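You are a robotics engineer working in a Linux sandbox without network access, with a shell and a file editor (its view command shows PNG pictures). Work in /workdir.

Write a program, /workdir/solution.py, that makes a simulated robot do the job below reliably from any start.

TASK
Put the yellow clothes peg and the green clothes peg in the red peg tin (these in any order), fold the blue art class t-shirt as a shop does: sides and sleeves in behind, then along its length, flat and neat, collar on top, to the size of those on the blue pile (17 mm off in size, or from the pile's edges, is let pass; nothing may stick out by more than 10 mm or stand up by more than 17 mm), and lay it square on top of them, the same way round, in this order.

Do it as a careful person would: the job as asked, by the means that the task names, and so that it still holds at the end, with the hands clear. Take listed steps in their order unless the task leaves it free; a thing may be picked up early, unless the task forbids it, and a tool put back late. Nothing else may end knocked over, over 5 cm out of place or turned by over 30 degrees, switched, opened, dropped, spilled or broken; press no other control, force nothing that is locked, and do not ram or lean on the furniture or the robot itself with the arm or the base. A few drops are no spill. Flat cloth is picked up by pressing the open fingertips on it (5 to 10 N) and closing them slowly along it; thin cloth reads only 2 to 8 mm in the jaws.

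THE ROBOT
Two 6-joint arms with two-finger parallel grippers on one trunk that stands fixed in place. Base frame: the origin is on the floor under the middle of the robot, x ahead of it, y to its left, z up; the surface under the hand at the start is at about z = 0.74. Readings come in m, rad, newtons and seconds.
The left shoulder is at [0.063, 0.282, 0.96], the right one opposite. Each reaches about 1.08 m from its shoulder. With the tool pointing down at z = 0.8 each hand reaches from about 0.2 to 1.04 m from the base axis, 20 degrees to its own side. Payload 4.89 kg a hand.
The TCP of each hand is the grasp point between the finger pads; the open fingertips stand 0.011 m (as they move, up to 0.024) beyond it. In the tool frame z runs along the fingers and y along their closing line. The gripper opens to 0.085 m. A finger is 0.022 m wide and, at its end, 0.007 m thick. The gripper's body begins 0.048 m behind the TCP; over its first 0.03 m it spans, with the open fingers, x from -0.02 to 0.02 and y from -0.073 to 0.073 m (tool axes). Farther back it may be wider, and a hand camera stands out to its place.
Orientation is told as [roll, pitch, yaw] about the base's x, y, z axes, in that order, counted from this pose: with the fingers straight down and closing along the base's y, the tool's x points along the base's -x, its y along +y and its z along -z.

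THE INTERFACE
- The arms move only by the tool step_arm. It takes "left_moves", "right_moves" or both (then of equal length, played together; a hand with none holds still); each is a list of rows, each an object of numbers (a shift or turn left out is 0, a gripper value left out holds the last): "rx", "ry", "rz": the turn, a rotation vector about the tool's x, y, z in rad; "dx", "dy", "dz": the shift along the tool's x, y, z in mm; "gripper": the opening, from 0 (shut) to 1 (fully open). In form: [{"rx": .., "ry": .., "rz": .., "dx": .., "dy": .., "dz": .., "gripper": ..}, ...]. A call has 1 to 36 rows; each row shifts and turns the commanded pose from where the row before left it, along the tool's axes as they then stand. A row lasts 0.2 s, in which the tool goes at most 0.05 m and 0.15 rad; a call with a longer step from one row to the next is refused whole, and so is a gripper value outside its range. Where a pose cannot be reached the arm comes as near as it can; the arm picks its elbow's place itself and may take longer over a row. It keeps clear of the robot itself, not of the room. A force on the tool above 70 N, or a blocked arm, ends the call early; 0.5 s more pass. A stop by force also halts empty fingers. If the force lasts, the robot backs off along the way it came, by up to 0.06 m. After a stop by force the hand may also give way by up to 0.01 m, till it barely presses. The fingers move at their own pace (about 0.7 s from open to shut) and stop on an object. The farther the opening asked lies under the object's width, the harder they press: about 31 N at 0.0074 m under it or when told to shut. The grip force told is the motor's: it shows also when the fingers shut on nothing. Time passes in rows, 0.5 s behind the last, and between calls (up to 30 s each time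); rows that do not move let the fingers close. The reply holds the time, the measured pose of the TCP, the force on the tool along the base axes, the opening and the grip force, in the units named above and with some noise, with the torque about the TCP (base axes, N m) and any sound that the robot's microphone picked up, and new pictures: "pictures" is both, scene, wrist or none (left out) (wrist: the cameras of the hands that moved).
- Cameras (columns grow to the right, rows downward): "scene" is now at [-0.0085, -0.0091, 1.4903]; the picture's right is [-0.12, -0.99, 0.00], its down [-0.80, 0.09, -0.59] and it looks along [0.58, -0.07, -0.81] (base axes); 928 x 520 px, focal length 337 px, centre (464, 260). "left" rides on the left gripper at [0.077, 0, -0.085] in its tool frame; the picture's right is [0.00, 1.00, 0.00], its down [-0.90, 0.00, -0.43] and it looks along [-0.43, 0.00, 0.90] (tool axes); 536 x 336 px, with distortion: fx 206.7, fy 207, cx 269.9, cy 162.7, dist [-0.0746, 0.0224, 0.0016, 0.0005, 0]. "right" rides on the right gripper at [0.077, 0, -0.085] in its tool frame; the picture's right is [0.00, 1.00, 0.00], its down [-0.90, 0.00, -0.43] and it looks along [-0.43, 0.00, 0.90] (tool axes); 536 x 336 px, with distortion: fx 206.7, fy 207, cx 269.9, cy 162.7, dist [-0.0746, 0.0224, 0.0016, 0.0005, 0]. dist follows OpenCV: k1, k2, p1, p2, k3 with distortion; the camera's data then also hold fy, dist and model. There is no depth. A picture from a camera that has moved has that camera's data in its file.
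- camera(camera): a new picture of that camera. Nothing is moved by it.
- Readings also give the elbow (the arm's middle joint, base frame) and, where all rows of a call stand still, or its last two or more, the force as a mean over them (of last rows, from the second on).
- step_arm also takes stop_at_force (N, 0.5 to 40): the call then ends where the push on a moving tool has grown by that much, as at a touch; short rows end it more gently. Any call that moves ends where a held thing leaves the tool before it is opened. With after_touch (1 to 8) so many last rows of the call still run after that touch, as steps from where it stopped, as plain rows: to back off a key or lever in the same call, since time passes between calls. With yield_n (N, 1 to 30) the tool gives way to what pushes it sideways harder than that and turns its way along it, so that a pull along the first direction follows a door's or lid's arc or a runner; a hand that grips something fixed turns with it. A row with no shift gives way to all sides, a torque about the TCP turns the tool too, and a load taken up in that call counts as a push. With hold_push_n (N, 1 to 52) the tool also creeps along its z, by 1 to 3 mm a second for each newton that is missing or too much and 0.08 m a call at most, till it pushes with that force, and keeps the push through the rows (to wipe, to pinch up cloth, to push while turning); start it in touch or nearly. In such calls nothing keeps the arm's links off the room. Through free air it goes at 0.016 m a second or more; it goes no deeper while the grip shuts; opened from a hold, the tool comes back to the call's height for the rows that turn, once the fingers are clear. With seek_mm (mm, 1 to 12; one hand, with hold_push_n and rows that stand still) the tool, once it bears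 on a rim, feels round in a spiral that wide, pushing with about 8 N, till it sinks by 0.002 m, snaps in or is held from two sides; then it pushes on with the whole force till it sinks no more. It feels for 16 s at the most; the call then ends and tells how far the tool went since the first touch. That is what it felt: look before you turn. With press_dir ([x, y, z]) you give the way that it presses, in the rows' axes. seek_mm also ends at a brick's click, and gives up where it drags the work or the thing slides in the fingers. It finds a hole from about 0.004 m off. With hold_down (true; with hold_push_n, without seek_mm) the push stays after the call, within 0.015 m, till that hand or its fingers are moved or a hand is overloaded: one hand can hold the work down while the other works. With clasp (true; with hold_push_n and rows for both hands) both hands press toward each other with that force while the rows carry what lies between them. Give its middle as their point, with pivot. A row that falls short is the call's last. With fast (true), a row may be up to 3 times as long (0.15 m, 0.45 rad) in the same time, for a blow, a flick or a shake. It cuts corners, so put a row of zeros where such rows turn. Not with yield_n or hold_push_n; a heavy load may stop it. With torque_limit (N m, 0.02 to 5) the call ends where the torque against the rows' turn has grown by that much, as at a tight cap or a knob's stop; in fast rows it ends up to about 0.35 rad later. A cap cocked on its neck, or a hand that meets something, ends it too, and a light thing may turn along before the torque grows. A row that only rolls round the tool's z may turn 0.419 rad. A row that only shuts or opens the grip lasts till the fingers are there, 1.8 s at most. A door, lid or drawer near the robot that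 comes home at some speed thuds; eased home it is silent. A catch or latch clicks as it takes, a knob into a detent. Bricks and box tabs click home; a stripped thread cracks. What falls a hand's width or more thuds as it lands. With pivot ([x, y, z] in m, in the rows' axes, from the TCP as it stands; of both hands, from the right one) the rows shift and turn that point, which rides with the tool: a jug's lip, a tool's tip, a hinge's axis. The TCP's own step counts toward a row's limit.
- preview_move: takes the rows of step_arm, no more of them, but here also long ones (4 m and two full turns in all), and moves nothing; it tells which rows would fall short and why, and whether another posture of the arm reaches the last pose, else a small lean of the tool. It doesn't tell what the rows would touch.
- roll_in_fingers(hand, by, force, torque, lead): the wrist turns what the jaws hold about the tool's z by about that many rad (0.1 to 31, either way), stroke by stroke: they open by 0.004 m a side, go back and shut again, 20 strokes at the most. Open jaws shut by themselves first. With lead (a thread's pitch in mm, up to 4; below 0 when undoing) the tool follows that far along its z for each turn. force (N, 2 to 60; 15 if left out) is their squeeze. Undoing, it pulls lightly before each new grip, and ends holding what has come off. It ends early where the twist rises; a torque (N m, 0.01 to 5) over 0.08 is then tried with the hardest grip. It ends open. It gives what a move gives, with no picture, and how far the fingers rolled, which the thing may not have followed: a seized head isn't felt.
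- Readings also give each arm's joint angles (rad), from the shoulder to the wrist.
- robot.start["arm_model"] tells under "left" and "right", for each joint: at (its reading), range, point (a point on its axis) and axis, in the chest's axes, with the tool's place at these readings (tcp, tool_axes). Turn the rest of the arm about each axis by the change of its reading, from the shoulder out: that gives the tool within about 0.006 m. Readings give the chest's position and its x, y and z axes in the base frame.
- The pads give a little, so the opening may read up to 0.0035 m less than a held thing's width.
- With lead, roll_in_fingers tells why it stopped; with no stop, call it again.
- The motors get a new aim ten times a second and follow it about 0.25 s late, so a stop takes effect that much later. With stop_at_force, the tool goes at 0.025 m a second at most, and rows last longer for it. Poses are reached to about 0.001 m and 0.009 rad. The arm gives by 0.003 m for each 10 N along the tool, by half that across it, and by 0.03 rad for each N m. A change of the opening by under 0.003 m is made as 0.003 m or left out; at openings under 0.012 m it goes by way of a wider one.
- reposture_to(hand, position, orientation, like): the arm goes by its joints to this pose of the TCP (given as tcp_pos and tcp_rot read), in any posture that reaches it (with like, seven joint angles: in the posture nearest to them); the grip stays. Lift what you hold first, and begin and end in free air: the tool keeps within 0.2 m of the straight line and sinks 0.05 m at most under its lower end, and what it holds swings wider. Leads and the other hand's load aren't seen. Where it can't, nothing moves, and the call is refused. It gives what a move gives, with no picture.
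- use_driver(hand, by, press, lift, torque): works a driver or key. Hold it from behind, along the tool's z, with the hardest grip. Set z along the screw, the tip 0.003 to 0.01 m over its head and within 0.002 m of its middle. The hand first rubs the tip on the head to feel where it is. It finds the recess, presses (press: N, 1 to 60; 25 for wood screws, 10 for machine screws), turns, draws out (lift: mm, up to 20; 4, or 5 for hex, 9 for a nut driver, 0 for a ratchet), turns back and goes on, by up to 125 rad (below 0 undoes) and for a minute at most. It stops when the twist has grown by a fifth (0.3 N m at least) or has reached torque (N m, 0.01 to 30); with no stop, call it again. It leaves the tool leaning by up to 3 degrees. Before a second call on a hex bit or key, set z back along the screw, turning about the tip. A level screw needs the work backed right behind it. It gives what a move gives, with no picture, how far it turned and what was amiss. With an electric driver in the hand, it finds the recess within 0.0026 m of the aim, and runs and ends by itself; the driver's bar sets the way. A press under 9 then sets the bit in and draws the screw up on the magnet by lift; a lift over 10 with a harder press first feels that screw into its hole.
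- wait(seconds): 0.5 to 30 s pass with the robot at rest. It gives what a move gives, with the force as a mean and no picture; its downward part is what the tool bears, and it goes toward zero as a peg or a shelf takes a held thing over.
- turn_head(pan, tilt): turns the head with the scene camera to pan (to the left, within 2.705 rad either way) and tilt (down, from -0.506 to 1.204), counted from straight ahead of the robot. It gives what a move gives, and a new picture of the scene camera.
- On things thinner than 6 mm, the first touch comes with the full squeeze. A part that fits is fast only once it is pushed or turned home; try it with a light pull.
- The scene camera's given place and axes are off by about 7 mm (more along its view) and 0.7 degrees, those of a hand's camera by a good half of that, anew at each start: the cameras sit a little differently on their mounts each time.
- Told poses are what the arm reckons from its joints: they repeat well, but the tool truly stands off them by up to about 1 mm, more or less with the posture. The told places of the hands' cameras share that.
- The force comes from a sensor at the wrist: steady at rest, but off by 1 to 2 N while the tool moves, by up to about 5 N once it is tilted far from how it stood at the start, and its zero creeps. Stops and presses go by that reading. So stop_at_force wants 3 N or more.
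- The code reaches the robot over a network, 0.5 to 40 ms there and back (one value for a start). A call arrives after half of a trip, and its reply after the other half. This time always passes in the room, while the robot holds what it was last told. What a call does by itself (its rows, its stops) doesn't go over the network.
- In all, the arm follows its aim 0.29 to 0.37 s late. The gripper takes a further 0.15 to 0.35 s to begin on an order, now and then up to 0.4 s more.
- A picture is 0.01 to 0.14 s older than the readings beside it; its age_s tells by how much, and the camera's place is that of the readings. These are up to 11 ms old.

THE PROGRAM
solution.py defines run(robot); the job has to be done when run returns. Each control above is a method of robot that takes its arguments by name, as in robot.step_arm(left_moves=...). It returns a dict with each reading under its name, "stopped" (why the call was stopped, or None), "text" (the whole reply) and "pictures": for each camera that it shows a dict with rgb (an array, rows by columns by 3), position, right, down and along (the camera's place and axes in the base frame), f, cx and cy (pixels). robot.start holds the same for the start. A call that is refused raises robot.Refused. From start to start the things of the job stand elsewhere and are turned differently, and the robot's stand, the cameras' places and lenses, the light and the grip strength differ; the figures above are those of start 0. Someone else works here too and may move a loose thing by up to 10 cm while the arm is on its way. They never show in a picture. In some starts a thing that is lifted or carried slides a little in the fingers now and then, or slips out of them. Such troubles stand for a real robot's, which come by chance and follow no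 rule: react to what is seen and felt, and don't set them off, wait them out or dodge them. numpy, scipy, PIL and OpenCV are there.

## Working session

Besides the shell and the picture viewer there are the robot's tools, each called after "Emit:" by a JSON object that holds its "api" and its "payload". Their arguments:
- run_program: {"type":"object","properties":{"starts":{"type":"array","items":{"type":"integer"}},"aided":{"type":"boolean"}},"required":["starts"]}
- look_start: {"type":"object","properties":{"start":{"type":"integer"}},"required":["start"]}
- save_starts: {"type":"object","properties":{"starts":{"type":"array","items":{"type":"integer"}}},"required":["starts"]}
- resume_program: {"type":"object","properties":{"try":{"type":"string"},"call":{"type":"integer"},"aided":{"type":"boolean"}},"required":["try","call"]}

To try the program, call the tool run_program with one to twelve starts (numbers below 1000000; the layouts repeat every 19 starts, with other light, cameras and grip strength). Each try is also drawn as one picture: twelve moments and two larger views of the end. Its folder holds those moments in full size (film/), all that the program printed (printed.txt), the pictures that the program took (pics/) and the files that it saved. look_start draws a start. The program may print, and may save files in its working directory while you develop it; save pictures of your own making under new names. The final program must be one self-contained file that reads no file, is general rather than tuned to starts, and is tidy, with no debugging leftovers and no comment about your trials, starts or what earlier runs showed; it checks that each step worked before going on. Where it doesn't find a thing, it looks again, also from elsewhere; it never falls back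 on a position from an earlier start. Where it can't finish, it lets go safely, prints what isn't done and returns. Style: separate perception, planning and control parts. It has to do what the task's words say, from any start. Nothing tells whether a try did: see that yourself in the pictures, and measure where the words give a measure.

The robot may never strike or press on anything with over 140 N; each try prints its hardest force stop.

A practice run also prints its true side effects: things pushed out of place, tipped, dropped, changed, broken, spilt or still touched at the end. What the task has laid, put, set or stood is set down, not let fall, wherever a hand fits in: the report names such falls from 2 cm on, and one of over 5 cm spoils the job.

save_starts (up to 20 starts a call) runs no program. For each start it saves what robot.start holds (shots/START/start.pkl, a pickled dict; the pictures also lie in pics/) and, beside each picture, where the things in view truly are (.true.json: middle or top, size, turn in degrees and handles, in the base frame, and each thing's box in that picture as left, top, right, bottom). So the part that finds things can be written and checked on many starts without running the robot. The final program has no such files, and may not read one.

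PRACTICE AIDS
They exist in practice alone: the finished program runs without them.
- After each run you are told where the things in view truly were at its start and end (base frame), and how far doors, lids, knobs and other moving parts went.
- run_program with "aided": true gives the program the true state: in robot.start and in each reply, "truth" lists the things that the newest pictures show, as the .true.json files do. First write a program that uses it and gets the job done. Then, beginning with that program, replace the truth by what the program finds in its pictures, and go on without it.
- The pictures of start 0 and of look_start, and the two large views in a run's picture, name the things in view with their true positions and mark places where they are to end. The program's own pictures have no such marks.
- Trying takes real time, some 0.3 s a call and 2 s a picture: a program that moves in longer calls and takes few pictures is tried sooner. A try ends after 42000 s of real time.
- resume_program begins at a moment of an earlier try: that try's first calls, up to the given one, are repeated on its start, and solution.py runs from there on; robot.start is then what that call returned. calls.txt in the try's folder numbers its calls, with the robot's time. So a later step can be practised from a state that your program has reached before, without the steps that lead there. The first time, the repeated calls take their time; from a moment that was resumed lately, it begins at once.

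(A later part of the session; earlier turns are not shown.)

View /workdir/view/a.png

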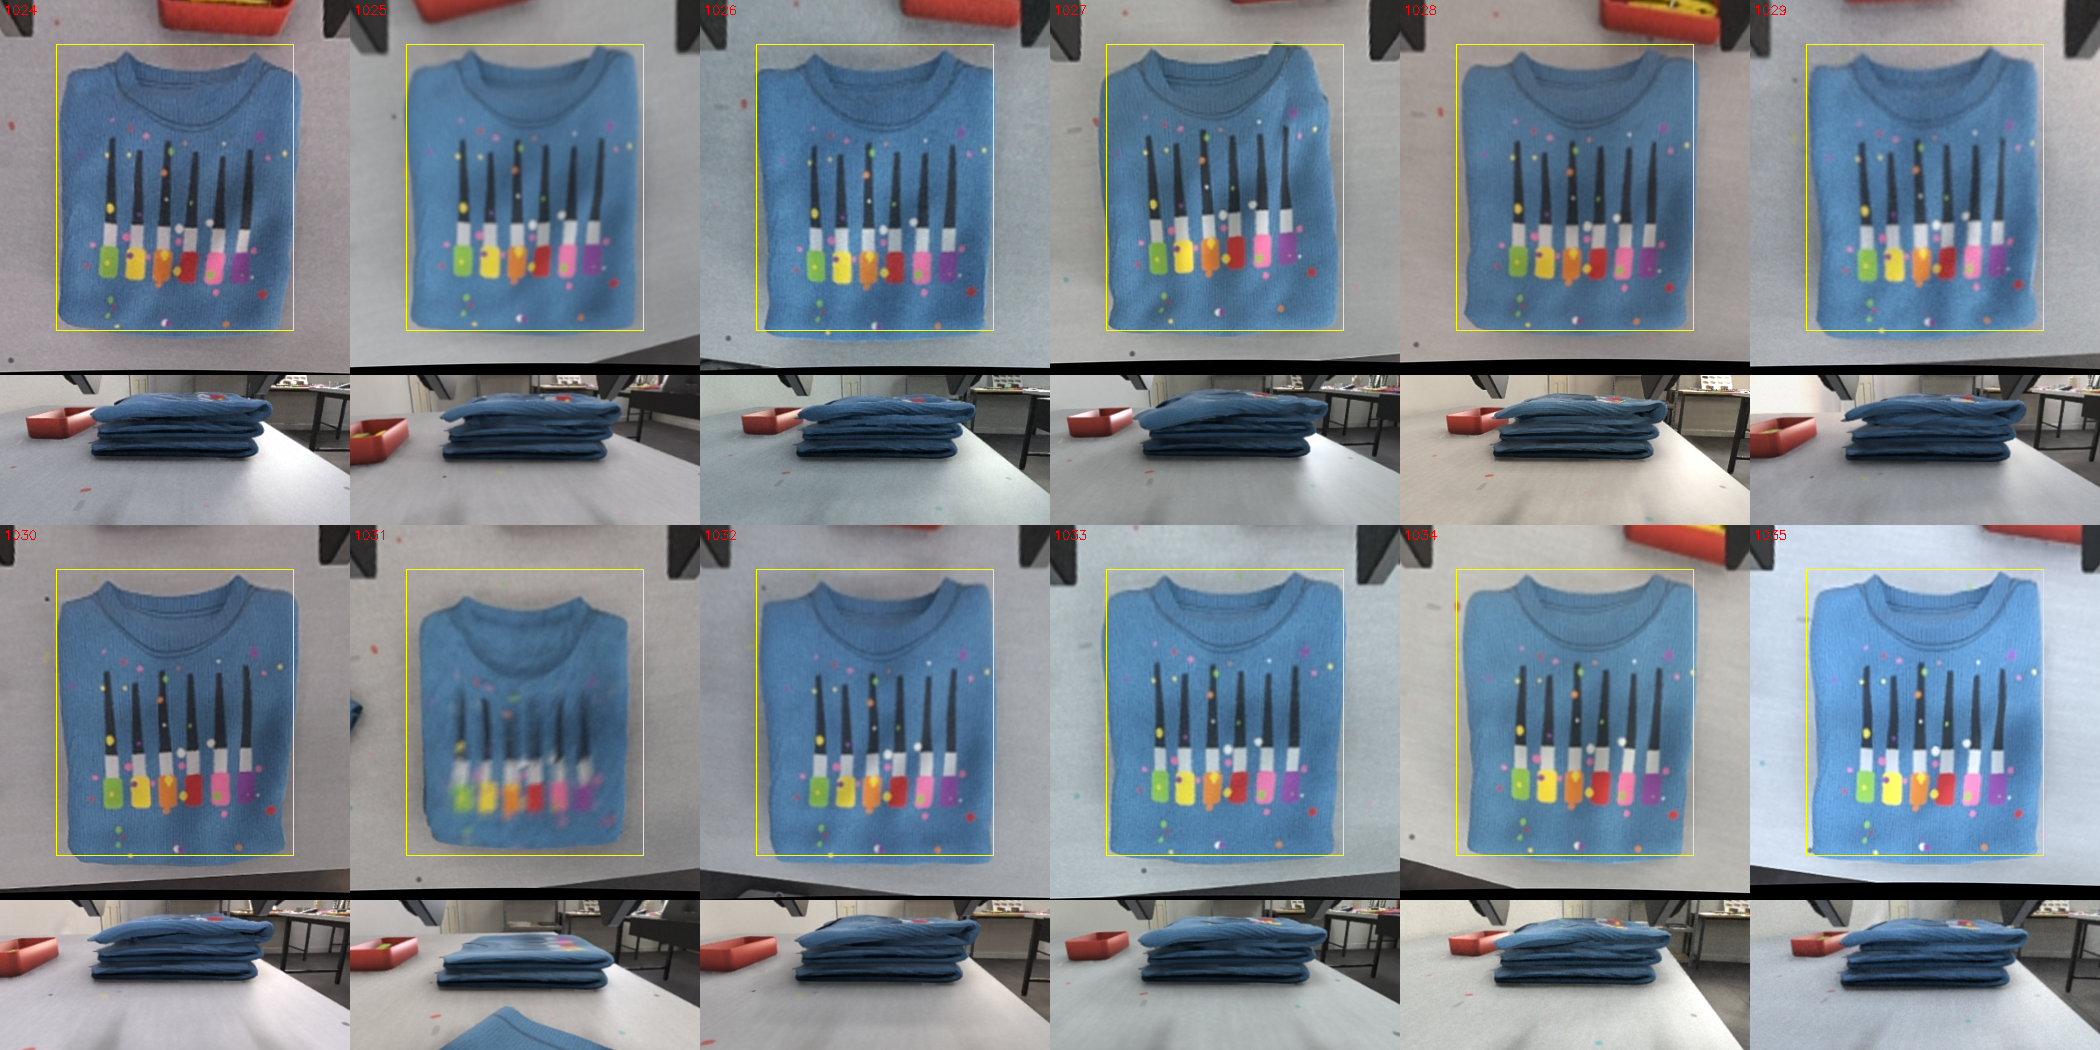

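```bash
cd /workdir && wc -l src/*.py && cat src/4_control.py
```

```text
   83 src/1_geometry.py
  331 src/2_perception.py
  347 src/3_planning.py
  120 src/4_control.py
  284 src/5_job.py
 1165 total


# ======================================================================================
# Control
# ======================================================================================

MOST_ROWS, CLOSING_STEPS = 36, 6
HOLDS_CLOTH, HOLDS_LAYERS, HOLDS_PEG = 0.0015, 0.0043, 0.007  # the least that the shut jaws then read


def rows_along(pose, path):
    """The rows of step_arm that lead from a pose through a path."""
    rows = []
    for goal in path:
        shift = 1000 * pose.axes.T @ (goal.tcp - pose.tcp)
        turn = Rotation.from_matrix(pose.axes.T @ goal.axes).as_rotvec()
        rows.append(dict(zip(("dx", "dy", "dz", "rx", "ry", "rz"), np.r_[shift, turn].tolist())))
        if goal.grip is not None:
            rows[-1]["gripper"] = float(min(goal.grip / WIDE_OPEN, 1.0))
        pose = goal
    return rows


class Arms:
    """The robot's two arms with their cameras."""

    def __init__(self, robot):
        self.robot, self.state = robot, robot.start
        self.mounts = {side: np.zeros(6) for side in SIDES}
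        self.shut = set()

    def poses(self, sides=SIDES):
        return {side: Pose(np.array(self.state[f"{side}_tcp_pos"], float),
                           Rotation.from_euler("xyz", self.state[f"{side}_tcp_rot"]).as_matrix() @ FINGERS_DOWN)
                for side in sides}

    def held(self, *sides):
        """The thickness of the thinnest thing that these hands hold."""
        return min(self.state[f"{side}_grip_width"] for side in sides)

    def send(self, rows, **options):
        self.state = self.robot.step_arm(**{f"{side}_moves": rows[side] for side in rows}, **options)
        for side in rows:
            for row in rows[side]:
                if "gripper" in row:
                    (self.shut.discard if row["gripper"] else self.shut.add)(side)

    def play(self, path, **options):
        """Run a path.  Tells whether it went to its end; a touch or a loss may stop it early."""
        for first in range(0, len(path), MOST_ROWS):
            part = path[first:first + MOST_ROWS]
            self.send({side: rows_along(pose, [poses[side] for poses in part])
                       for side, pose in self.poses(part[0]).items()}, **options)
            if self.state["stopped"]:
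                return False
            if any(np.linalg.norm(pose.tcp - part[-1][side].tcp) > 0.015 for side, pose in self.poses(part[0]).items()):
                raise Trouble("an arm does not get where it should")
        return True

    def follow(self, goals, step=0.047, **options):
        return self.play(interpolate(self.poses(), goals, step), **options)

    def move(self, goals, step=0.047):
        """Go through some goals, where nothing should stop the hands."""
        if not self.follow(goals, step):
            raise Trouble(f"the arms were stopped: {self.state['stopped']}")

    def travel(self, goal):
        """Go through free air to these poses, parking the hand that has none."""
        low = {side: raised({side: pose}, TABLE + 0.14 - pose.tcp[2])[side]
               for side, pose in self.poses().items() if pose.tcp[2] < TABLE + 0.13}
        if low:
            self.move([low])
        for path in route(self.poses(), {**PARKED, **goal}):
            if not self.play(path):
                raise Trouble(f"the arms were stopped: {self.state['stopped']}")

    def lower(self, goal):
        """Go down slowly until the goal or a touch; tells how far above the goal that ended."""
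        self.follow([goal], 0.003, stop_at_force=4)
        return max(pose.tcp[2] - goal[side].tcp[2] for side, pose in self.poses(goal).items())

    def set_grip(self, opening, *sides):
        self.send({side: [{"gripper": float(opening / WIDE_OPEN)}, {}] for side in sides})

    def pinch_cloth(self, opening):
        """Press both hands' open fingertips on the cloth and close them along it, step by step."""
        widths = [*np.linspace(opening, 0.0135, CLOSING_STEPS)[1:], 0.0]
        closing = [{"gripper": float(width / WIDE_OPEN)} for width in widths]
        self.send({side: [{}, {}, {}] for side in SIDES}, hold_push_n=7)
        self.send({side: closing for side in SIDES}, hold_push_n=7)

    def let_go(self):
        """Set down whatever is held, and take the hands away."""
        holding = [side for side in self.shut if self.held(side) > HOLDS_CLOTH]
        if holding:
            poses = self.poses(holding)
            self.lower(raised(poses, TABLE + FINGERTIP + 0.005 - min(pose.tcp[2] for pose in poses.values())))
            self.set_grip(0.035, *holding)
        self.travel({})

    def pause(self):
        self.state = self.robot.wait(seconds=0.5)

    def view(self, side):
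        self.pause()
        return View(self.robot.camera(camera=side)["pictures"][side], self.mounts[side])

    def look(self, side, target, yaw, distance, aside=0.0):
        self.travel({side: viewpoint(side, target, yaw, distance, aside)})
        return self.view(side)

    def lookouts(self):
        """Views of the whole table, one after another: the head's first, then the hands'."""
        self.travel({})
        for pan in (0.0, 0.4, -0.4):
            self.state = self.robot.turn_head(pan=pan, tilt=0.95)
            yield View(self.state["pictures"]["scene"])
        for ahead, left in itertools.product((0.55, 0.8), (0.0, 0.4, -0.4)):
            yield self.look("left" if left > 0 else "right", np.array([ahead, left, TABLE]), 0.0, 0.5)
```

```bash
cd /workdir && cat src/5_job.py
```

```text
# ======================================================================================
# The job
# ======================================================================================

PEGS = ("yellow", "green")
EDGE_TOLERANCE = 0.017


class Job:
    """The steps of the job, with what is known of the things on the table."""

    def __init__(self, robot):
        self.arms = Arms(robot)
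        self.shirt = self.pile = self.tin = None
        self.footprints = []

    # ---- Finding things

    def search(self, finder, name):
        for view in self.arms.lookouts():
            place = finder(view)
            if place:
                return place
        raise Trouble(f"the {name} is nowhere to be seen")

    def locate(self, name, guess, finder, measurer):
        """Measure a thing where it is thought to be; failing that, search and look from farther off."""
        for farther in (0.0, 0.0, 0.05, 0.1):
            found = measurer(guess or self.search(finder, name), farther)
            if found:
                return found
            guess = None
        raise Trouble(f"the {name} cannot be made out")

    def locate_shirt(self, guess):
        def measurer(body, farther):
            body = body.shifted(up=TABLE + CLOTH - body.middle[2])
            return measure_shirt([self.arms.look(side, body.at(0.16 * SIGN[side]), body.heading, 0.37 + farther)
                                  for side in SIDES], body)

        self.shirt = self.locate("open t-shirt", guess, lambda view: find_shirts(view)[0], measurer)
        self.footprints += self.shirt.places()

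    def locate_pile(self, guess):
        def measurer(pile, farther):
            return measure_pile([self.arms.look("right", pile.middle, pile.heading + np.pi / 2, 0.36 + farther, aside)
                                 for aside in (0.06, -0.06)], pile)

        self.pile = self.locate("pile", guess, lambda view: find_shirts(view)[1], measurer)
        self.footprints.append(self.pile)

    def look_into_tin(self):
        """Find the tin anew; tells where in it each peg lies, or None."""
        def measurer(tin, farther):
            view = self.arms.look("right", tin.middle, tin.heading + np.pi / 2, 0.24 + farther)
            tin = find_tin(view)
            return tin and (tin, {colour: peg_in_tin(view, colour, tin) for colour in PEGS})

        self.tin, pegs = self.locate("tin", self.tin, find_tin, measurer)
        self.footprints.append(self.tin)
        return pegs

    def survey(self):
        """Find the shirt and the pile, and calibrate the hands' cameras on the shirt's print."""
        body = self.search(lambda view: find_shirts(view)[0], "open t-shirt")
        pattern = Place(body.at(0.08, up=CLOTH), body.heading, 0.2, 0.24)
        for side in SIDES:
            outward = heading_of(pattern.middle - ARM_BASE[side])
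            views = [self.arms.look(side, pattern.middle, outward + deg(yaw), distance, aside)
                     for yaw, distance, aside in ((-80, 0.34, 0.08), (0, 0.24, 0.0), (80, 0.34, 0.08))]
            self.arms.mounts[side] = calibrate([view.picture for view in views], pattern)
        self.locate_shirt(body)
        self.locate_pile(None)

    def table(self):
        """The part of the table that things have been seen to lie on."""
        known = bounds(np.vstack([place.rim() for place in self.footprints]), 0.0)
        return known.shifted(up=TABLE - known.middle[2])

    def resting(self, peg):
        """A peg's place, at the height of whatever it lies on."""
        beneath = [thing.middle[2] for thing in (self.pile, *self.shirt.places()) if thing.distance(peg.middle) < 0]
        return peg.shifted(up=max([TABLE] + beneath) - peg.middle[2])

    # ---- The pegs

    def pick_peg(self, side, colour, peg):
        """Take a peg, checking its place on the way down.  Gives the stance, or None if it fails."""
        arms, stance = self.arms, stance_at(side, peg)
        if stance is None:
            return None
        arms.travel(stance.pose(0.11, PEG_OPENING))
        for look in range(6):
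            seen = find_peg(arms.view(side), colour, stance.place.middle[2] + PEG_HEIGHT * 0.8)
            if seen is None:
                return None
            error, stance = seen.apart(stance.place), stance.moved_to(self.resting(seen))
            if slack(stance.pose(0.03)) < 0:
                return None
            arms.move([stance.pose(0.03 if error < 0.03 else 0.07)])
            if look and error < 0.004:
                break
        if arms.lower(stance.pose()) < 0.006:
            arms.set_grip(0.0, side)
            if arms.held(side) > HOLDS_PEG:
                return stance
        arms.set_grip(PEG_OPENING, side)
        return None

    def carry_peg(self, stance):
        """Bring the held peg to above a stance; tells whether it is still in the hand."""
        arms = self.arms
        for _ in range(3):
            arrived = arms.play(carrying_path(arms.poses(), stance, [self.pile, self.tin]))
            arms.pause()
            if arms.held(stance.side) < HOLDS_PEG:
                arms.set_grip(PEG_OPENING, stance.side)
                return False
            if arrived:
                return True
        raise Trouble("the way of the peg is blocked")

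    def release_peg(self, side):
        arms = self.arms
        arms.set_grip(max(arms.held(side) + 0.0065, 0.02), side)
        arms.move([raised(arms.poses([side]), 0.06)], 0.02)

    def relay_peg(self, colour, peg, others):
        """Have the left hand set a peg within reach of the right.  Gives its new place, or None."""
        hold = self.pick_peg("left", colour, peg)
        if hold is None:
            return None
        stance = relay_stance(hold, self.table(), [self.pile, self.tin, *self.shirt.places(), *others], self.tin)
        if not self.carry_peg(stance):
            return None
        self.arms.lower(stance.pose())
        self.release_peg("left")
        return stance.place

    def set_peg_in_tin(self, colour, hold, in_tin):
        """Lower the held peg into the tin, where the fingers clear its walls, and set it to one side."""
        arms = self.arms
        for _ in range(4):
            others = [spot for other, spot in in_tin.items() if other != colour and spot is not None]
            aside = -np.sign(self.tin.local(others[0])[1]) if others else 1.0
            entry_height, final_height = (PEG_HEIGHT + 0.002, PEG_HEIGHT - 0.005) if others else (0.004, 0.0)
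            entry = tin_stance(hold, self.tin, aside * 0.003)
            if not self.carry_peg(entry):
                return
            view = arms.view("right")
            if tin_is_there(view, self.tin):
                height = arms.poses()["right"].tcp[2] - entry.pose()["right"].tcp[2] + entry.place.middle[2]
                peg = find_peg(view, colour, height + PEG_HEIGHT)
                slid = self.tin.local(peg.middle)[0] if peg else 0.0
                entry = entry.moved_to(Place(entry.place.middle - slid * self.tin.ahead, self.tin.heading))
                slot = entry.moved_to(Place(entry.place.middle + aside * 0.0065 * self.tin.left, self.tin.heading))
                if arms.lower(entry.pose(entry_height)) < 0.007:
                    arms.move([slot.pose(entry_height + 0.001)], 0.004)
                    arms.lower(slot.pose(final_height))
                    self.release_peg("right")
                    return
            in_tin = self.look_into_tin()
        raise Trouble("the peg does not go into the tin")

    def put_pegs_away(self):
        for _ in range(10):
            in_tin = self.look_into_tin()
            loose = {colour: self.resting(self.search(lambda view: find_peg(view, colour), f"{colour} peg"))
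                     for colour in PEGS if in_tin[colour] is None}
            if not loose:
                return
            self.footprints += loose.values()
            colour = min(loose, key=lambda colour: np.linalg.norm(loose[colour].middle - ARM_BASE["right"]))
            peg = loose.pop(colour)
            if stance_at("right", peg.shifted(0.02)) is None or stance_at("right", peg.shifted(-0.02)) is None:
                peg = self.relay_peg(colour, peg, loose.values())
            hold = peg and self.pick_peg("right", colour, peg)
            if hold:
                self.set_peg_in_tin(colour, hold, in_tin)
        raise Trouble("the pegs cannot be got into the tin")

    # ---- The t-shirt

    def pinch(self, fold, least):
        """Pinch up the cloth for a fold; if a hand gets too little, let go again and tell so."""
        arms, poses = self.arms, fold.pinch()
        arms.move([raised(poses, 0.02, fold.opening)])
        arms.move([poses], 0.008)
        arms.pinch_cloth(fold.opening)
        if arms.held(*SIDES) > least:
            return True
        arms.set_grip(fold.opening, *SIDES)
        return False

    def move_cloth(self, goals, step):
        self.arms.move(goals, step)
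        if self.arms.held(*SIDES) < HOLDS_CLOTH:
            raise Trouble("the t-shirt slipped out of a hand")

    def fold_sides(self):
        """Fold the sides and sleeves in behind; gives the place where the strip should lie."""
        for _ in range(3):
            self.locate_shirt(self.shirt.body)
            fold = SideFold(self.shirt, self.pile)
            strip = place_strip(fold, self.table(), self.pile, [self.pile, self.tin])
            self.arms.travel(raised(fold.pinch(), 0.09, fold.opening))
            if shirt_is_there(self.arms.view("right"), self.shirt.body) and self.pinch(fold, HOLDS_CLOTH):
                self.move_cloth(fold.lift(strip), 0.04)
                self.move_cloth(fold.lay(strip), 0.023)
                self.arms.move(fold.leave(strip), 0.035)
                return strip
        raise Trouble("the open t-shirt cannot be pinched up")

    def locate_strip(self, guess):
        guess = guess.shifted(up=TABLE + 2 * CLOTH - guess.middle[2])
        for side in ("right", "left"):
            strip = measure_cloth([self.arms.look(side, guess.middle, guess.heading + np.pi / 2, 0.38)], guess, 0.03)
            if strip:
                return strip
        raise Trouble("the sides of the t-shirt did not fold in straight")

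    def pinch_strip(self, strip):
        """Pinch up all layers of the strip, with a wider bite each time that a hand misses some."""
        *narrower, widest = (LengthFold(strip, self.pile, opening) for opening in LengthFold.OPENINGS)
        self.arms.travel(raised(narrower[0].pinch(), 0.11, narrower[0].opening))
        for fold in narrower:
            if self.pinch(fold, HOLDS_LAYERS):
                return fold
        return widest if self.pinch(widest, HOLDS_CLOTH) else None

    def fold_onto_pile(self, strip):
        """Fold the strip along its length while laying it on the pile."""
        for _ in range(2):
            self.locate_pile(self.pile)
            strip = self.locate_strip(strip)
            fold = self.pinch_strip(strip)
            if fold:
                self.move_cloth(fold.lift(), 0.035)
                self.move_cloth(fold.carry(), 0.04)
                self.move_cloth(fold.lay(), 0.022)
                self.arms.move(fold.leave(), 0.02)
                return
        raise Trouble("the strip of the t-shirt cannot be pinched up")

    def touch_up(self, path, step):
        self.arms.travel(raised(path[0], 0.06, path[0]["right"].grip))
        self.arms.move(path, step)

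    def square_up(self):
        """Pat the shirt flat, nudge in what overhangs, and check its edges against the pile's."""
        pile = self.pile
        for rounds_left in (2, 1, 0):
            self.touch_up(patting_path(pile), 0.047)
            outline = trace_outline(self.arms.look("right", pile.middle, pile.heading + np.pi / 2, 0.38), pile)
            nudges = nudging_path(pile, outline)
            if not (nudges and rounds_left):
                break
            self.touch_up(nudges, 0.02)
        if misfit(outline, pile) > EDGE_TOLERANCE:
            raise Trouble("the t-shirt does not lie square on the pile")

    def fold_shirt(self):
        self.fold_onto_pile(self.fold_sides())
        self.square_up()


def run(robot):
    job = Job(robot)
    to_do = {"put the pegs in the tin": job.put_pegs_away, "fold the t-shirt and lay it on the pile": job.fold_shirt}
    try:
        job.survey()
        for name, step in list(to_do.items()):
            step()
            del to_do[name]
        job.arms.travel({})
        print("Done: the pegs are in the tin and the t-shirt lies folded on the pile.")
    except (Trouble, robot.Refused) as trouble:
        print(f"Stopped, as {trouble}.  Not done: {'; '.join(to_do) or 'take the hands away'}.")
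        try:
            job.arms.let_go()
        except (Trouble, robot.Refused) as further:
            print(f"The hands could not be taken away, as {further}.")
```

```bash
cd /workdir && cat src/1_geometry.py src/2_perception.py
```

```text
"""Put the two clothes pegs in their tin, fold the t-shirt and lay it on the pile.

The shirt is folded in two moves of both hands.  Pinched along its left fold line, it is
lifted and laid down in a Z, which tucks both sides in behind.  The strip that this leaves
is pinched across its middle, so that it hangs doubled, and is laid collar up on the pile.

Lengths are in metres and angles in radians, in the robot's base frame.
"""
import itertools
from collections import namedtuple

import cv2
import numpy as np
from scipy.optimize import least_squares
from scipy.spatial.transform import Rotation

# ======================================================================================
# Geometry
# ======================================================================================

SIDES = ("left", "right")
TABLE = 0.74
UP = np.array([0.0, 0.0, 1.0])
FINGERS_DOWN = np.diag([-1.0, 1.0, -1.0])
deg = np.radians

Pose = namedtuple("Pose", "tcp axes grip", defaults=(None,))


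class Trouble(Exception):
    """A step of the job cannot be done."""


def rotation(vector):
    return Rotation.from_rotvec(vector).as_matrix()


def direction(heading):
    return np.array([np.cos(heading), np.sin(heading), 0.0])


def heading_of(vector):
    return np.arctan2(vector[1], vector[0])


class Place:
    """A level rectangle: its middle, the heading of its length, and its size."""

    def __init__(self, middle, heading=0.0, length=0.0, width=0.0):
        self.middle = np.array(middle, float)
        self.heading, self.length, self.width = heading, length, width
        self.ahead, self.left = direction(heading), direction(heading + np.pi / 2)

    def at(self, ahead=0.0, left=0.0, up=0.0):
        ahead, left, up = (np.asarray(x, float)[..., None] for x in (ahead, left, up))
        return self.middle + ahead * self.ahead + left * self.left + up * UP

    def local(self, points):
        offset = np.asarray(points) - self.middle
        return offset @ self.ahead, offset @ self.left

    def shifted(self, ahead=0.0, left=0.0, up=0.0):
        return Place(self.at(ahead, left, up), self.heading, self.length, self.width)

    def toward(self, other, share):
        return Place(self.middle + share * (other.middle - self.middle),
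                     self.heading + share * (other.heading - self.heading))

    def rim(self, count=2):
        """Points round the rectangle, so many to a side."""
        run, end = np.linspace(-0.5, 0.5, count), np.full(count, 0.5)
        return self.at(np.r_[run, run, end, -end] * self.length, np.r_[end, -end, run, run] * self.width)

    def distance(self, points):
        """How far points lie outside the rectangle, seen from above (below 0: inside)."""
        ahead, left = self.local(points)
        ahead, left = abs(ahead) - self.length / 2, abs(left) - self.width / 2
        return np.where((ahead > 0) & (left > 0), np.hypot(ahead, left), np.maximum(ahead, left))

    def apart(self, other):
        return np.linalg.norm((self.middle - other.middle)[:2])


# ======================================================================================
# Perception
# ======================================================================================

# Hue range (degrees) and least saturation of the colours that matter.
COLOURS = {"blue": (185, 230, 0.25), "yellow": (38, 65, 0.42), "green": (67, 120, 0.33), "red": (-20, 20, 0.45)}
WORK_AREA = Place((0.75, 0.0, TABLE), 0.0, 0.95, 1.5)
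CLOTH = 0.004
PEG_LENGTH, PEG_HEIGHT = 0.08, 0.016
TIN_LENGTH, TIN_WIDTH, TIN_HEIGHT, TIN_FLOOR = 0.12, 0.07, 0.035, 0.004

# Rough outlines (ahead, left) to search for; the true sizes are measured afterwards.
HALF_SHIRT = [(-0.22, 0.165), (0.04, 0.165), (0.03, 0.205), (0.125, 0.255), (0.19, 0.145), (0.22, 0.05)]
HALF_PILE = [(-0.115, 0.095), (0.115, 0.095)]


class Shirt(namedtuple("Shirt", "body sleeves")):
    """The open shirt: the place of its body, and how far its sleeves reach to each side."""

    def places(self):
        body = self.body
        return [body, Place(body.at(0.25 * body.length), body.heading, 0.45 * body.length, 2 * self.sleeves)]


class View:
    """A picture with its camera, which `mount` shifts and turns from where it is said to be."""

    def __init__(self, picture, mount=np.zeros(6)):
        told = np.array([picture[axis] for axis in ("right", "down", "along")], float).T
        self.picture = picture
        self.position = np.array(picture["position"], float) + told @ mount[:3]
        self.axes = told @ rotation(mount[3:])
        self.lens = np.array([[picture["f"], 0, picture["cx"]],
                              [0, picture.get("fy", picture["f"]), picture["cy"]],
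                              [0, 0, 1]], float)
        self.distortion = np.array(picture.get("dist", np.zeros(5)), float)
        self.rgb = np.asarray(picture["rgb"])

    def project(self, points):
        """Pixels of points; those that the camera cannot see land outside the picture."""
        x, y, z = np.moveaxis((points - self.position) @ self.axes, -1, 0)
        x, y = x / np.maximum(z, 1e-6), y / np.maximum(z, 1e-6)
        r2 = np.minimum(x * x + y * y, 9.0)
        k1, k2, p1, p2, k3 = self.distortion
        gain = 1 + r2 * (k1 + r2 * (k2 + r2 * k3))
        bent = np.stack([x * gain + 2 * p1 * x * y + p2 * (r2 + 2 * x * x),
                         y * gain + 2 * p2 * x * y + p1 * (r2 + 2 * y * y)], -1)
        return np.where((r2 < 9.0)[..., None], bent * self.lens.diagonal()[:2] + self.lens[:2, 2], -10.0)

    def lift(self, pixels, height):
        """The points at a given height that these pixels show."""
        flat = cv2.undistortPoints(np.asarray(pixels, float).reshape(-1, 1, 2), self.lens, self.distortion)[:, 0]
        rays = np.c_[flat, np.ones(len(flat))] @ self.axes.T
        return self.position + rays * ((height - self.position[2]) / rays[:, 2:])

    def sample(self, image, grid, outside=0.0):
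        pixels = self.project(grid).astype(np.float32)
        return cv2.remap(image.astype(np.float32), pixels, None, cv2.INTER_LINEAR, borderValue=outside)

    def mask(self, colour):
        low, high, least = COLOURS[colour]
        hue, saturation, value = cv2.split(cv2.cvtColor(self.rgb.astype(np.float32) / 255, cv2.COLOR_RGB2HSV))
        return ((hue - low) % 360 < high - low) & (saturation > least) & (value > 0.12)

    def unhidden(self, image):
        """A hand camera's image, not a number where the hand's own fingers may show."""
        rows, columns = np.indices(image.shape)
        below = rows - 0.53 * image.shape[0]
        fingers = (below > 0) & (abs(columns - self.lens[0, 2]) < 0.235 * image.shape[1] + below / 2)
        return np.where(fingers, np.nan, image)

    def grey(self):
        return self.unhidden(self.rgb.mean(axis=2))

    def blueness(self):
        red, blue = self.rgb[..., 0].astype(float), self.rgb[..., 2].astype(float)
        return self.unhidden((blue - red) / (blue + red + 20))


def chart(place, cell):
    """A grid of points over a place: rows run along its length, columns across."""
    ahead, left = (np.arange(-size / 2, size / 2, cell) for size in (place.length, place.width))
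    return place.at(ahead[:, None], left[None, :])


def patches(view, colour, height, cell=0.002):
    """The connected patches of a colour, each as its points and its area, largest first."""
    grid = chart(Place((*WORK_AREA.middle[:2], height), 0.0, WORK_AREA.length, WORK_AREA.width), cell)
    mask = (view.sample(view.mask(colour), grid) > 0.4).astype(np.uint8)
    mask = cv2.morphologyEx(mask, cv2.MORPH_CLOSE, np.ones((3, 3), np.uint8))
    count, labels, stats, _ = cv2.connectedComponentsWithStats(mask)
    order = sorted(range(1, count), key=lambda label: -stats[label, cv2.CC_STAT_AREA])[:8]
    return [(grid[labels == label], stats[label, cv2.CC_STAT_AREA] * cell ** 2) for label in order]


def bounds(points, heading):
    """The rectangle of that heading round some points."""
    first = Place(points[0], heading)
    ahead, left = first.local(points)
    middle = first.at((ahead.max() + ahead.min()) / 2, (left.max() + left.min()) / 2)
    return Place(middle, heading, np.ptp(ahead), np.ptp(left))


def find_peg(view, colour, height=TABLE + 0.7 * PEG_HEIGHT):
    """The patch of that colour with the shape of a peg, or None."""
    for points, area in patches(view, colour, height):
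        if area > 4e-4:
            peg = bounds(points, heading_of(np.linalg.eigh(np.cov(points[:, :2].T))[1][:, 1]))
            if 0.65 < peg.length / PEG_LENGTH < 1.45 and peg.width < 0.05:
                return peg
    return None


def peg_in_tin(view, colour, tin, cell=0.001):
    """The middle of what shows of a peg that lies wholly within the tin, or None."""
    grid = chart(Place((*tin.middle[:2], TABLE + PEG_HEIGHT), tin.heading, tin.length + 0.03, tin.width + 0.03), cell)
    mask = (view.sample(view.mask(colour), grid) > 0.5).astype(np.uint8)
    points = grid[cv2.morphologyEx(mask, cv2.MORPH_OPEN, np.ones((4, 4), np.uint8)) > 0]
    inside = tin.distance(points) < 0
    return points[inside].mean(0) if inside.sum() * cell ** 2 > 1.5e-4 and inside.mean() > 0.9 else None


def find_tin(view):
    """The rim of the red tin, or None.  What lies in it or before it may cut it into parts."""
    parts = [points for points, area in patches(view, "red", TABLE + TIN_HEIGHT) if area > 5e-4]
    if not parts:
        return None
    points = np.vstack([part for part in parts if np.linalg.norm(part.mean(0) - parts[0].mean(0)) < 0.07])
    _, (first, second), angle = cv2.minAreaRect(points[:, :2].astype(np.float32) * 1000)
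    tin = bounds(points, deg(angle if first > second else angle + 90))
    return tin if 0.8 < tin.length / TIN_LENGTH < 1.4 and 0.75 < tin.width / TIN_WIDTH < 1.7 else None


def tin_is_there(view, tin):
    """Whether the end of the tin that a hand above it can see is still in its place."""
    end = np.sign(tin.local(view.position)[0])
    along, across = end * np.linspace(0.025, 0.045, 5), np.linspace(-0.018, 0.018, 5)

    def red_share(margin, up):
        points = np.array([tin.at(along, tin.width / 2 + margin), tin.at(along, -tin.width / 2 - margin),
                           tin.at(end * (tin.length / 2 + 1.6 * margin), across, up)])
        return (view.sample(view.mask("red"), points) > 0.5).mean(axis=1)

    return red_share(-0.007, 0.0).min() > 0.5 and red_share(0.007, -TIN_HEIGHT).max() < 0.5


def match_outline(mask, grid, half_outline, cell):
    """Where a symmetric outline fits a charted mask best, with its polygon there, or None."""
    half = np.array(half_outline)
    outline = np.vstack([half, half[::-1] * (1, -1)])
    reach = int(np.linalg.norm(outline, axis=1).max() / cell) + 6
    padded = np.pad(mask.astype(np.float32), reach)
    best = (0.7, None)
    for heading in deg(np.arange(-42, 43, 3)):
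        corners = Place((0, 0, 0), heading).at(*outline.T)[:, 1::-1] / cell + reach
        shape = cv2.fillPoly(np.zeros((2 * reach + 1,) * 2, np.float32), [corners.round().astype(np.int32)], 1.0)
        border = cv2.dilate(shape, np.ones((9, 9), np.uint8)) - shape
        scores = cv2.matchTemplate(padded, (shape - border) / shape.sum(), cv2.TM_CCORR)
        if scores.max() > best[0]:
            spot = grid[np.unravel_index(scores.argmax(), scores.shape)]
            best = (scores.max(), Place(spot, heading, np.ptp(half[:, 0]), 2 * half[0, 1]))
    return best[1] and (best[1], best[1].at(*outline.T))


def find_shirts(view, area=WORK_AREA, cell=0.005):
    """Roughly where the open shirt and the pile lie; None for one that does not show."""
    grid = chart(area, cell)
    mask = (view.sample(view.mask("blue"), grid) > 0.5).astype(np.uint8)
    mask = cv2.morphologyEx(mask, cv2.MORPH_CLOSE, np.ones((3, 3), np.uint8))
    cv2.drawContours(mask, cv2.findContours(mask, cv2.RETR_EXTERNAL, cv2.CHAIN_APPROX_SIMPLE)[0], -1, 1, -1)
    shirt = match_outline(mask, grid, HALF_SHIRT, cell)
    if shirt:
        cv2.fillPoly(mask, [((shirt[1] - grid[0, 0])[:, 1::-1] / cell).round().astype(np.int32)], 0)
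    pile = match_outline(mask, grid, HALF_PILE, cell)
    if pile:
        top = view.lift(view.project(pile[0].middle), TABLE + 0.025)[0]
        pile = Place(top, pile[0].heading, pile[0].length, pile[0].width)
    return shirt and shirt[0], pile


def edge_points(views, guesses, outward, search):
    """Where blue cloth gives way to the table, looking outward from within `search` of guesses."""
    cell, span = 0.001, 5
    steps = np.arange(-search - span * cell, search + span * cell, cell)
    found = []
    for view in views:
        profiles = view.sample(view.blueness(), guesses[:, None] + steps[:, None] * outward, np.nan)
        for guess, profile in zip(guesses, profiles):
            means = np.convolve(profile, np.ones(span) / span, "valid")
            inner, outer = means[:-span], means[span:]
            drop = np.where((inner > 0.17) & (outer < 0.6 * inner) & (outer > -0.15), inner - outer, 0.0)
            if drop.max() > 0.1:
                peak = np.flatnonzero(drop > 0.7 * drop.max())
                peak = peak[peak < peak[0] + 2 * span]
                found.append(guess + (np.average(steps[peak + span], weights=drop[peak]) - cell / 2) * outward)
    return np.array(found).reshape(-1, 3)


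def measure_cloth(views, guess, search, sides_until=0.38):
    """The rectangle of a cloth with its collar ahead, from its near edge and sides, or None.

    The sides count up to `sides_until` of the length beyond the middle."""
    place = guess
    for search in (search, 0.018):
        along = np.linspace(-0.42, sides_until, 20) * place.length
        across = np.linspace(-0.38, 0.38, 20) * place.width
        edges = (edge_points(views, place.at(-place.length / 2, across), -place.ahead, search),
                 edge_points(views, place.at(along, place.width / 2), place.left, search),
                 edge_points(views, place.at(along, -place.width / 2), -place.left, search))
        if min(map(len, edges)) < 6:
            return None

        def offsets(heading):
            trial = Place(place.middle, heading)
            return trial.local(edges[0])[0], trial.local(edges[1])[1], trial.local(edges[2])[1]

        def scatter(heading):
            return sum(np.minimum(abs(part - np.median(part)), 0.008).sum() for part in offsets(heading))

        heading = min(place.heading + deg(np.arange(-9, 9, 0.2)), key=scatter)
        near, left, right = map(np.median, offsets(heading))
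        middle = Place(place.middle, heading).at(near + place.length / 2, (left + right) / 2)
        place = Place(middle, heading, place.length, left - right)
    collar = edge_points(views, place.at(place.length / 2, np.linspace(-0.075, 0.075, 50)), place.ahead, 0.035)
    if len(collar) < 15:
        return None
    length = np.percentile(place.local(collar)[0], 97) + place.length / 2
    return Place(place.at((length - place.length) / 2), place.heading, length, place.width)


def measure_shirt(views, guess):
    """The open shirt's body and the span of its sleeves, or None."""
    body = measure_cloth(views, guess, 0.07, sides_until=0.02)
    if body is None:
        return None
    along = np.linspace(0.17, 0.32, 30) * body.length
    cuffs = np.vstack([edge_points(views, body.at(along, sign * 0.74 * body.width), sign * body.left, 0.035)
                       for sign in (1, -1)])
    if len(cuffs) < 10:
        return None
    return Shirt(body, np.percentile(abs(body.local(cuffs)[1]), 96))


def shirt_is_there(view, body):
    """Whether the left corner of the shirt's hem is still in its place."""
    hem = edge_points([view], body.at(-body.length / 2, np.linspace(-0.2, 0.45, 20) * body.width), -body.ahead, 0.008)
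    side = edge_points([view], body.at(np.linspace(-0.48, -0.3, 20) * body.length, body.width / 2), body.left, 0.008)
    return min(len(hem), len(side)) >= 6


def measure_height(views, place):
    """The height at which two views of a patterned top agree best."""
    def likeness(height):
        grid = chart(Place((*place.middle[:2], height), place.heading, 0.11, 0.11), 0.0015)
        first, second = (view.sample(view.grey(), grid, np.nan) for view in views)
        seen = np.isfinite(first + second)
        return np.corrcoef(first[seen], second[seen])[0, 1] if seen.mean() > 0.5 else -1.0

    return max(np.arange(TABLE + 0.01, TABLE + 0.12, 0.001), key=likeness)


def measure_pile(views, guess):
    """The top of the pile from two views, or None.

    Its folds are rounded, so the outline that shows lies below the print and a little within
    the full size, and the collar stands a little above the print."""
    guess = find_shirts(views[0], Place((*guess.middle[:2], TABLE), 0.0, 0.42, 0.42))[1] or guess
    level = measure_height(views, guess)
    pile = measure_cloth(views, guess.shifted(up=level - 0.009 - guess.middle[2]), 0.035)
    return pile and Place((*pile.middle[:2], level + 0.006), pile.heading, pile.length + 0.007, pile.width + 0.008)


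def trace_outline(view, pile):
    """Points round the edge of the shirt that has been laid on the pile."""
    top, run = pile.shifted(up=3 * CLOTH), np.linspace(-0.41, 0.41, 24)
    edges = []
    for sign in (1, -1):
        edges += [edge_points([view], top.at(run * top.length, sign * top.width / 2), sign * top.left, 0.04),
                  edge_points([view], top.at(sign * top.length / 2, run * top.width), sign * top.ahead, 0.04)]
    return np.vstack(edges)


def misfit(outline, pile):
    """The greatest distance between an edge of the pile and that of an outline."""
    if len(outline) < 40:
        return np.inf
    reach = np.array(pile.local(outline))
    return abs(np.array([reach.max(axis=1), -reach.min(axis=1)]) - (pile.length / 2, pile.width / 2)).max()


def track_pattern(views, place, cell=0.001, patch=9, search=16):
    """The pixels in each view of marks on a level pattern that all the views show."""
    grid = chart(place, cell)
    charts = [np.nan_to_num(view.sample(view.grey(), grid, np.nan)) for view in views]
    wide = patch + search
    shown = np.pad(np.all(np.array(charts) > 0, axis=0)[1:-1, 1:-1], 1).astype(np.uint8)
    inner = cv2.erode(shown, np.ones((2 * wide + 1,) * 2, np.uint8))
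    marks = cv2.goodFeaturesToTrack(charts[0], 80, 0.03, 8, mask=inner, blockSize=5)
    tracks = []
    for column, row in [] if marks is None else marks[:, 0].astype(int):
        template = charts[0][row - patch:row + patch + 1, column - patch:column + patch + 1]
        track = []
        for view, image in zip(views, charts):
            scores = cv2.matchTemplate(image[row - wide:row + wide + 1, column - wide:column + wide + 1],
                                       template, cv2.TM_CCOEFF_NORMED)
            weights = np.maximum(scores - scores.max() + 0.08, 0)
            cells = np.argwhere(weights > 0)
            if scores.max() > 0.8 and np.ptp(cells, axis=0).max() < 8:
                ahead, left = (np.average(cells, axis=0, weights=weights[weights > 0]) - search) * cell
                track.append(view.project(grid[row, column] + ahead * place.ahead + left * place.left))
        if len(track) == len(views):
            tracks.append(track)
    return np.array(tracks)


def calibrate(pictures, pattern):
    """The offset of a hand camera on its mount that makes its pictures of a pattern agree."""
    tracks = track_pattern([View(picture) for picture in pictures], pattern)
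    if len(tracks) < 10:
        return np.zeros(6)
    usual = np.array([0.004] * 3 + [0.006] * 3)

    def disagreement(scaled):
        points = np.array([View(picture, scaled * usual).lift(tracks[:, index], pattern.middle[2])
                           for index, picture in enumerate(pictures)])
        return np.r_[(points - points.mean(0))[..., :2].ravel() / 0.0006, scaled]

    scaled = least_squares(disagreement, np.zeros(6), loss="soft_l1").x
    return scaled * usual if abs(scaled).max() < 4 else np.zeros(6)
```

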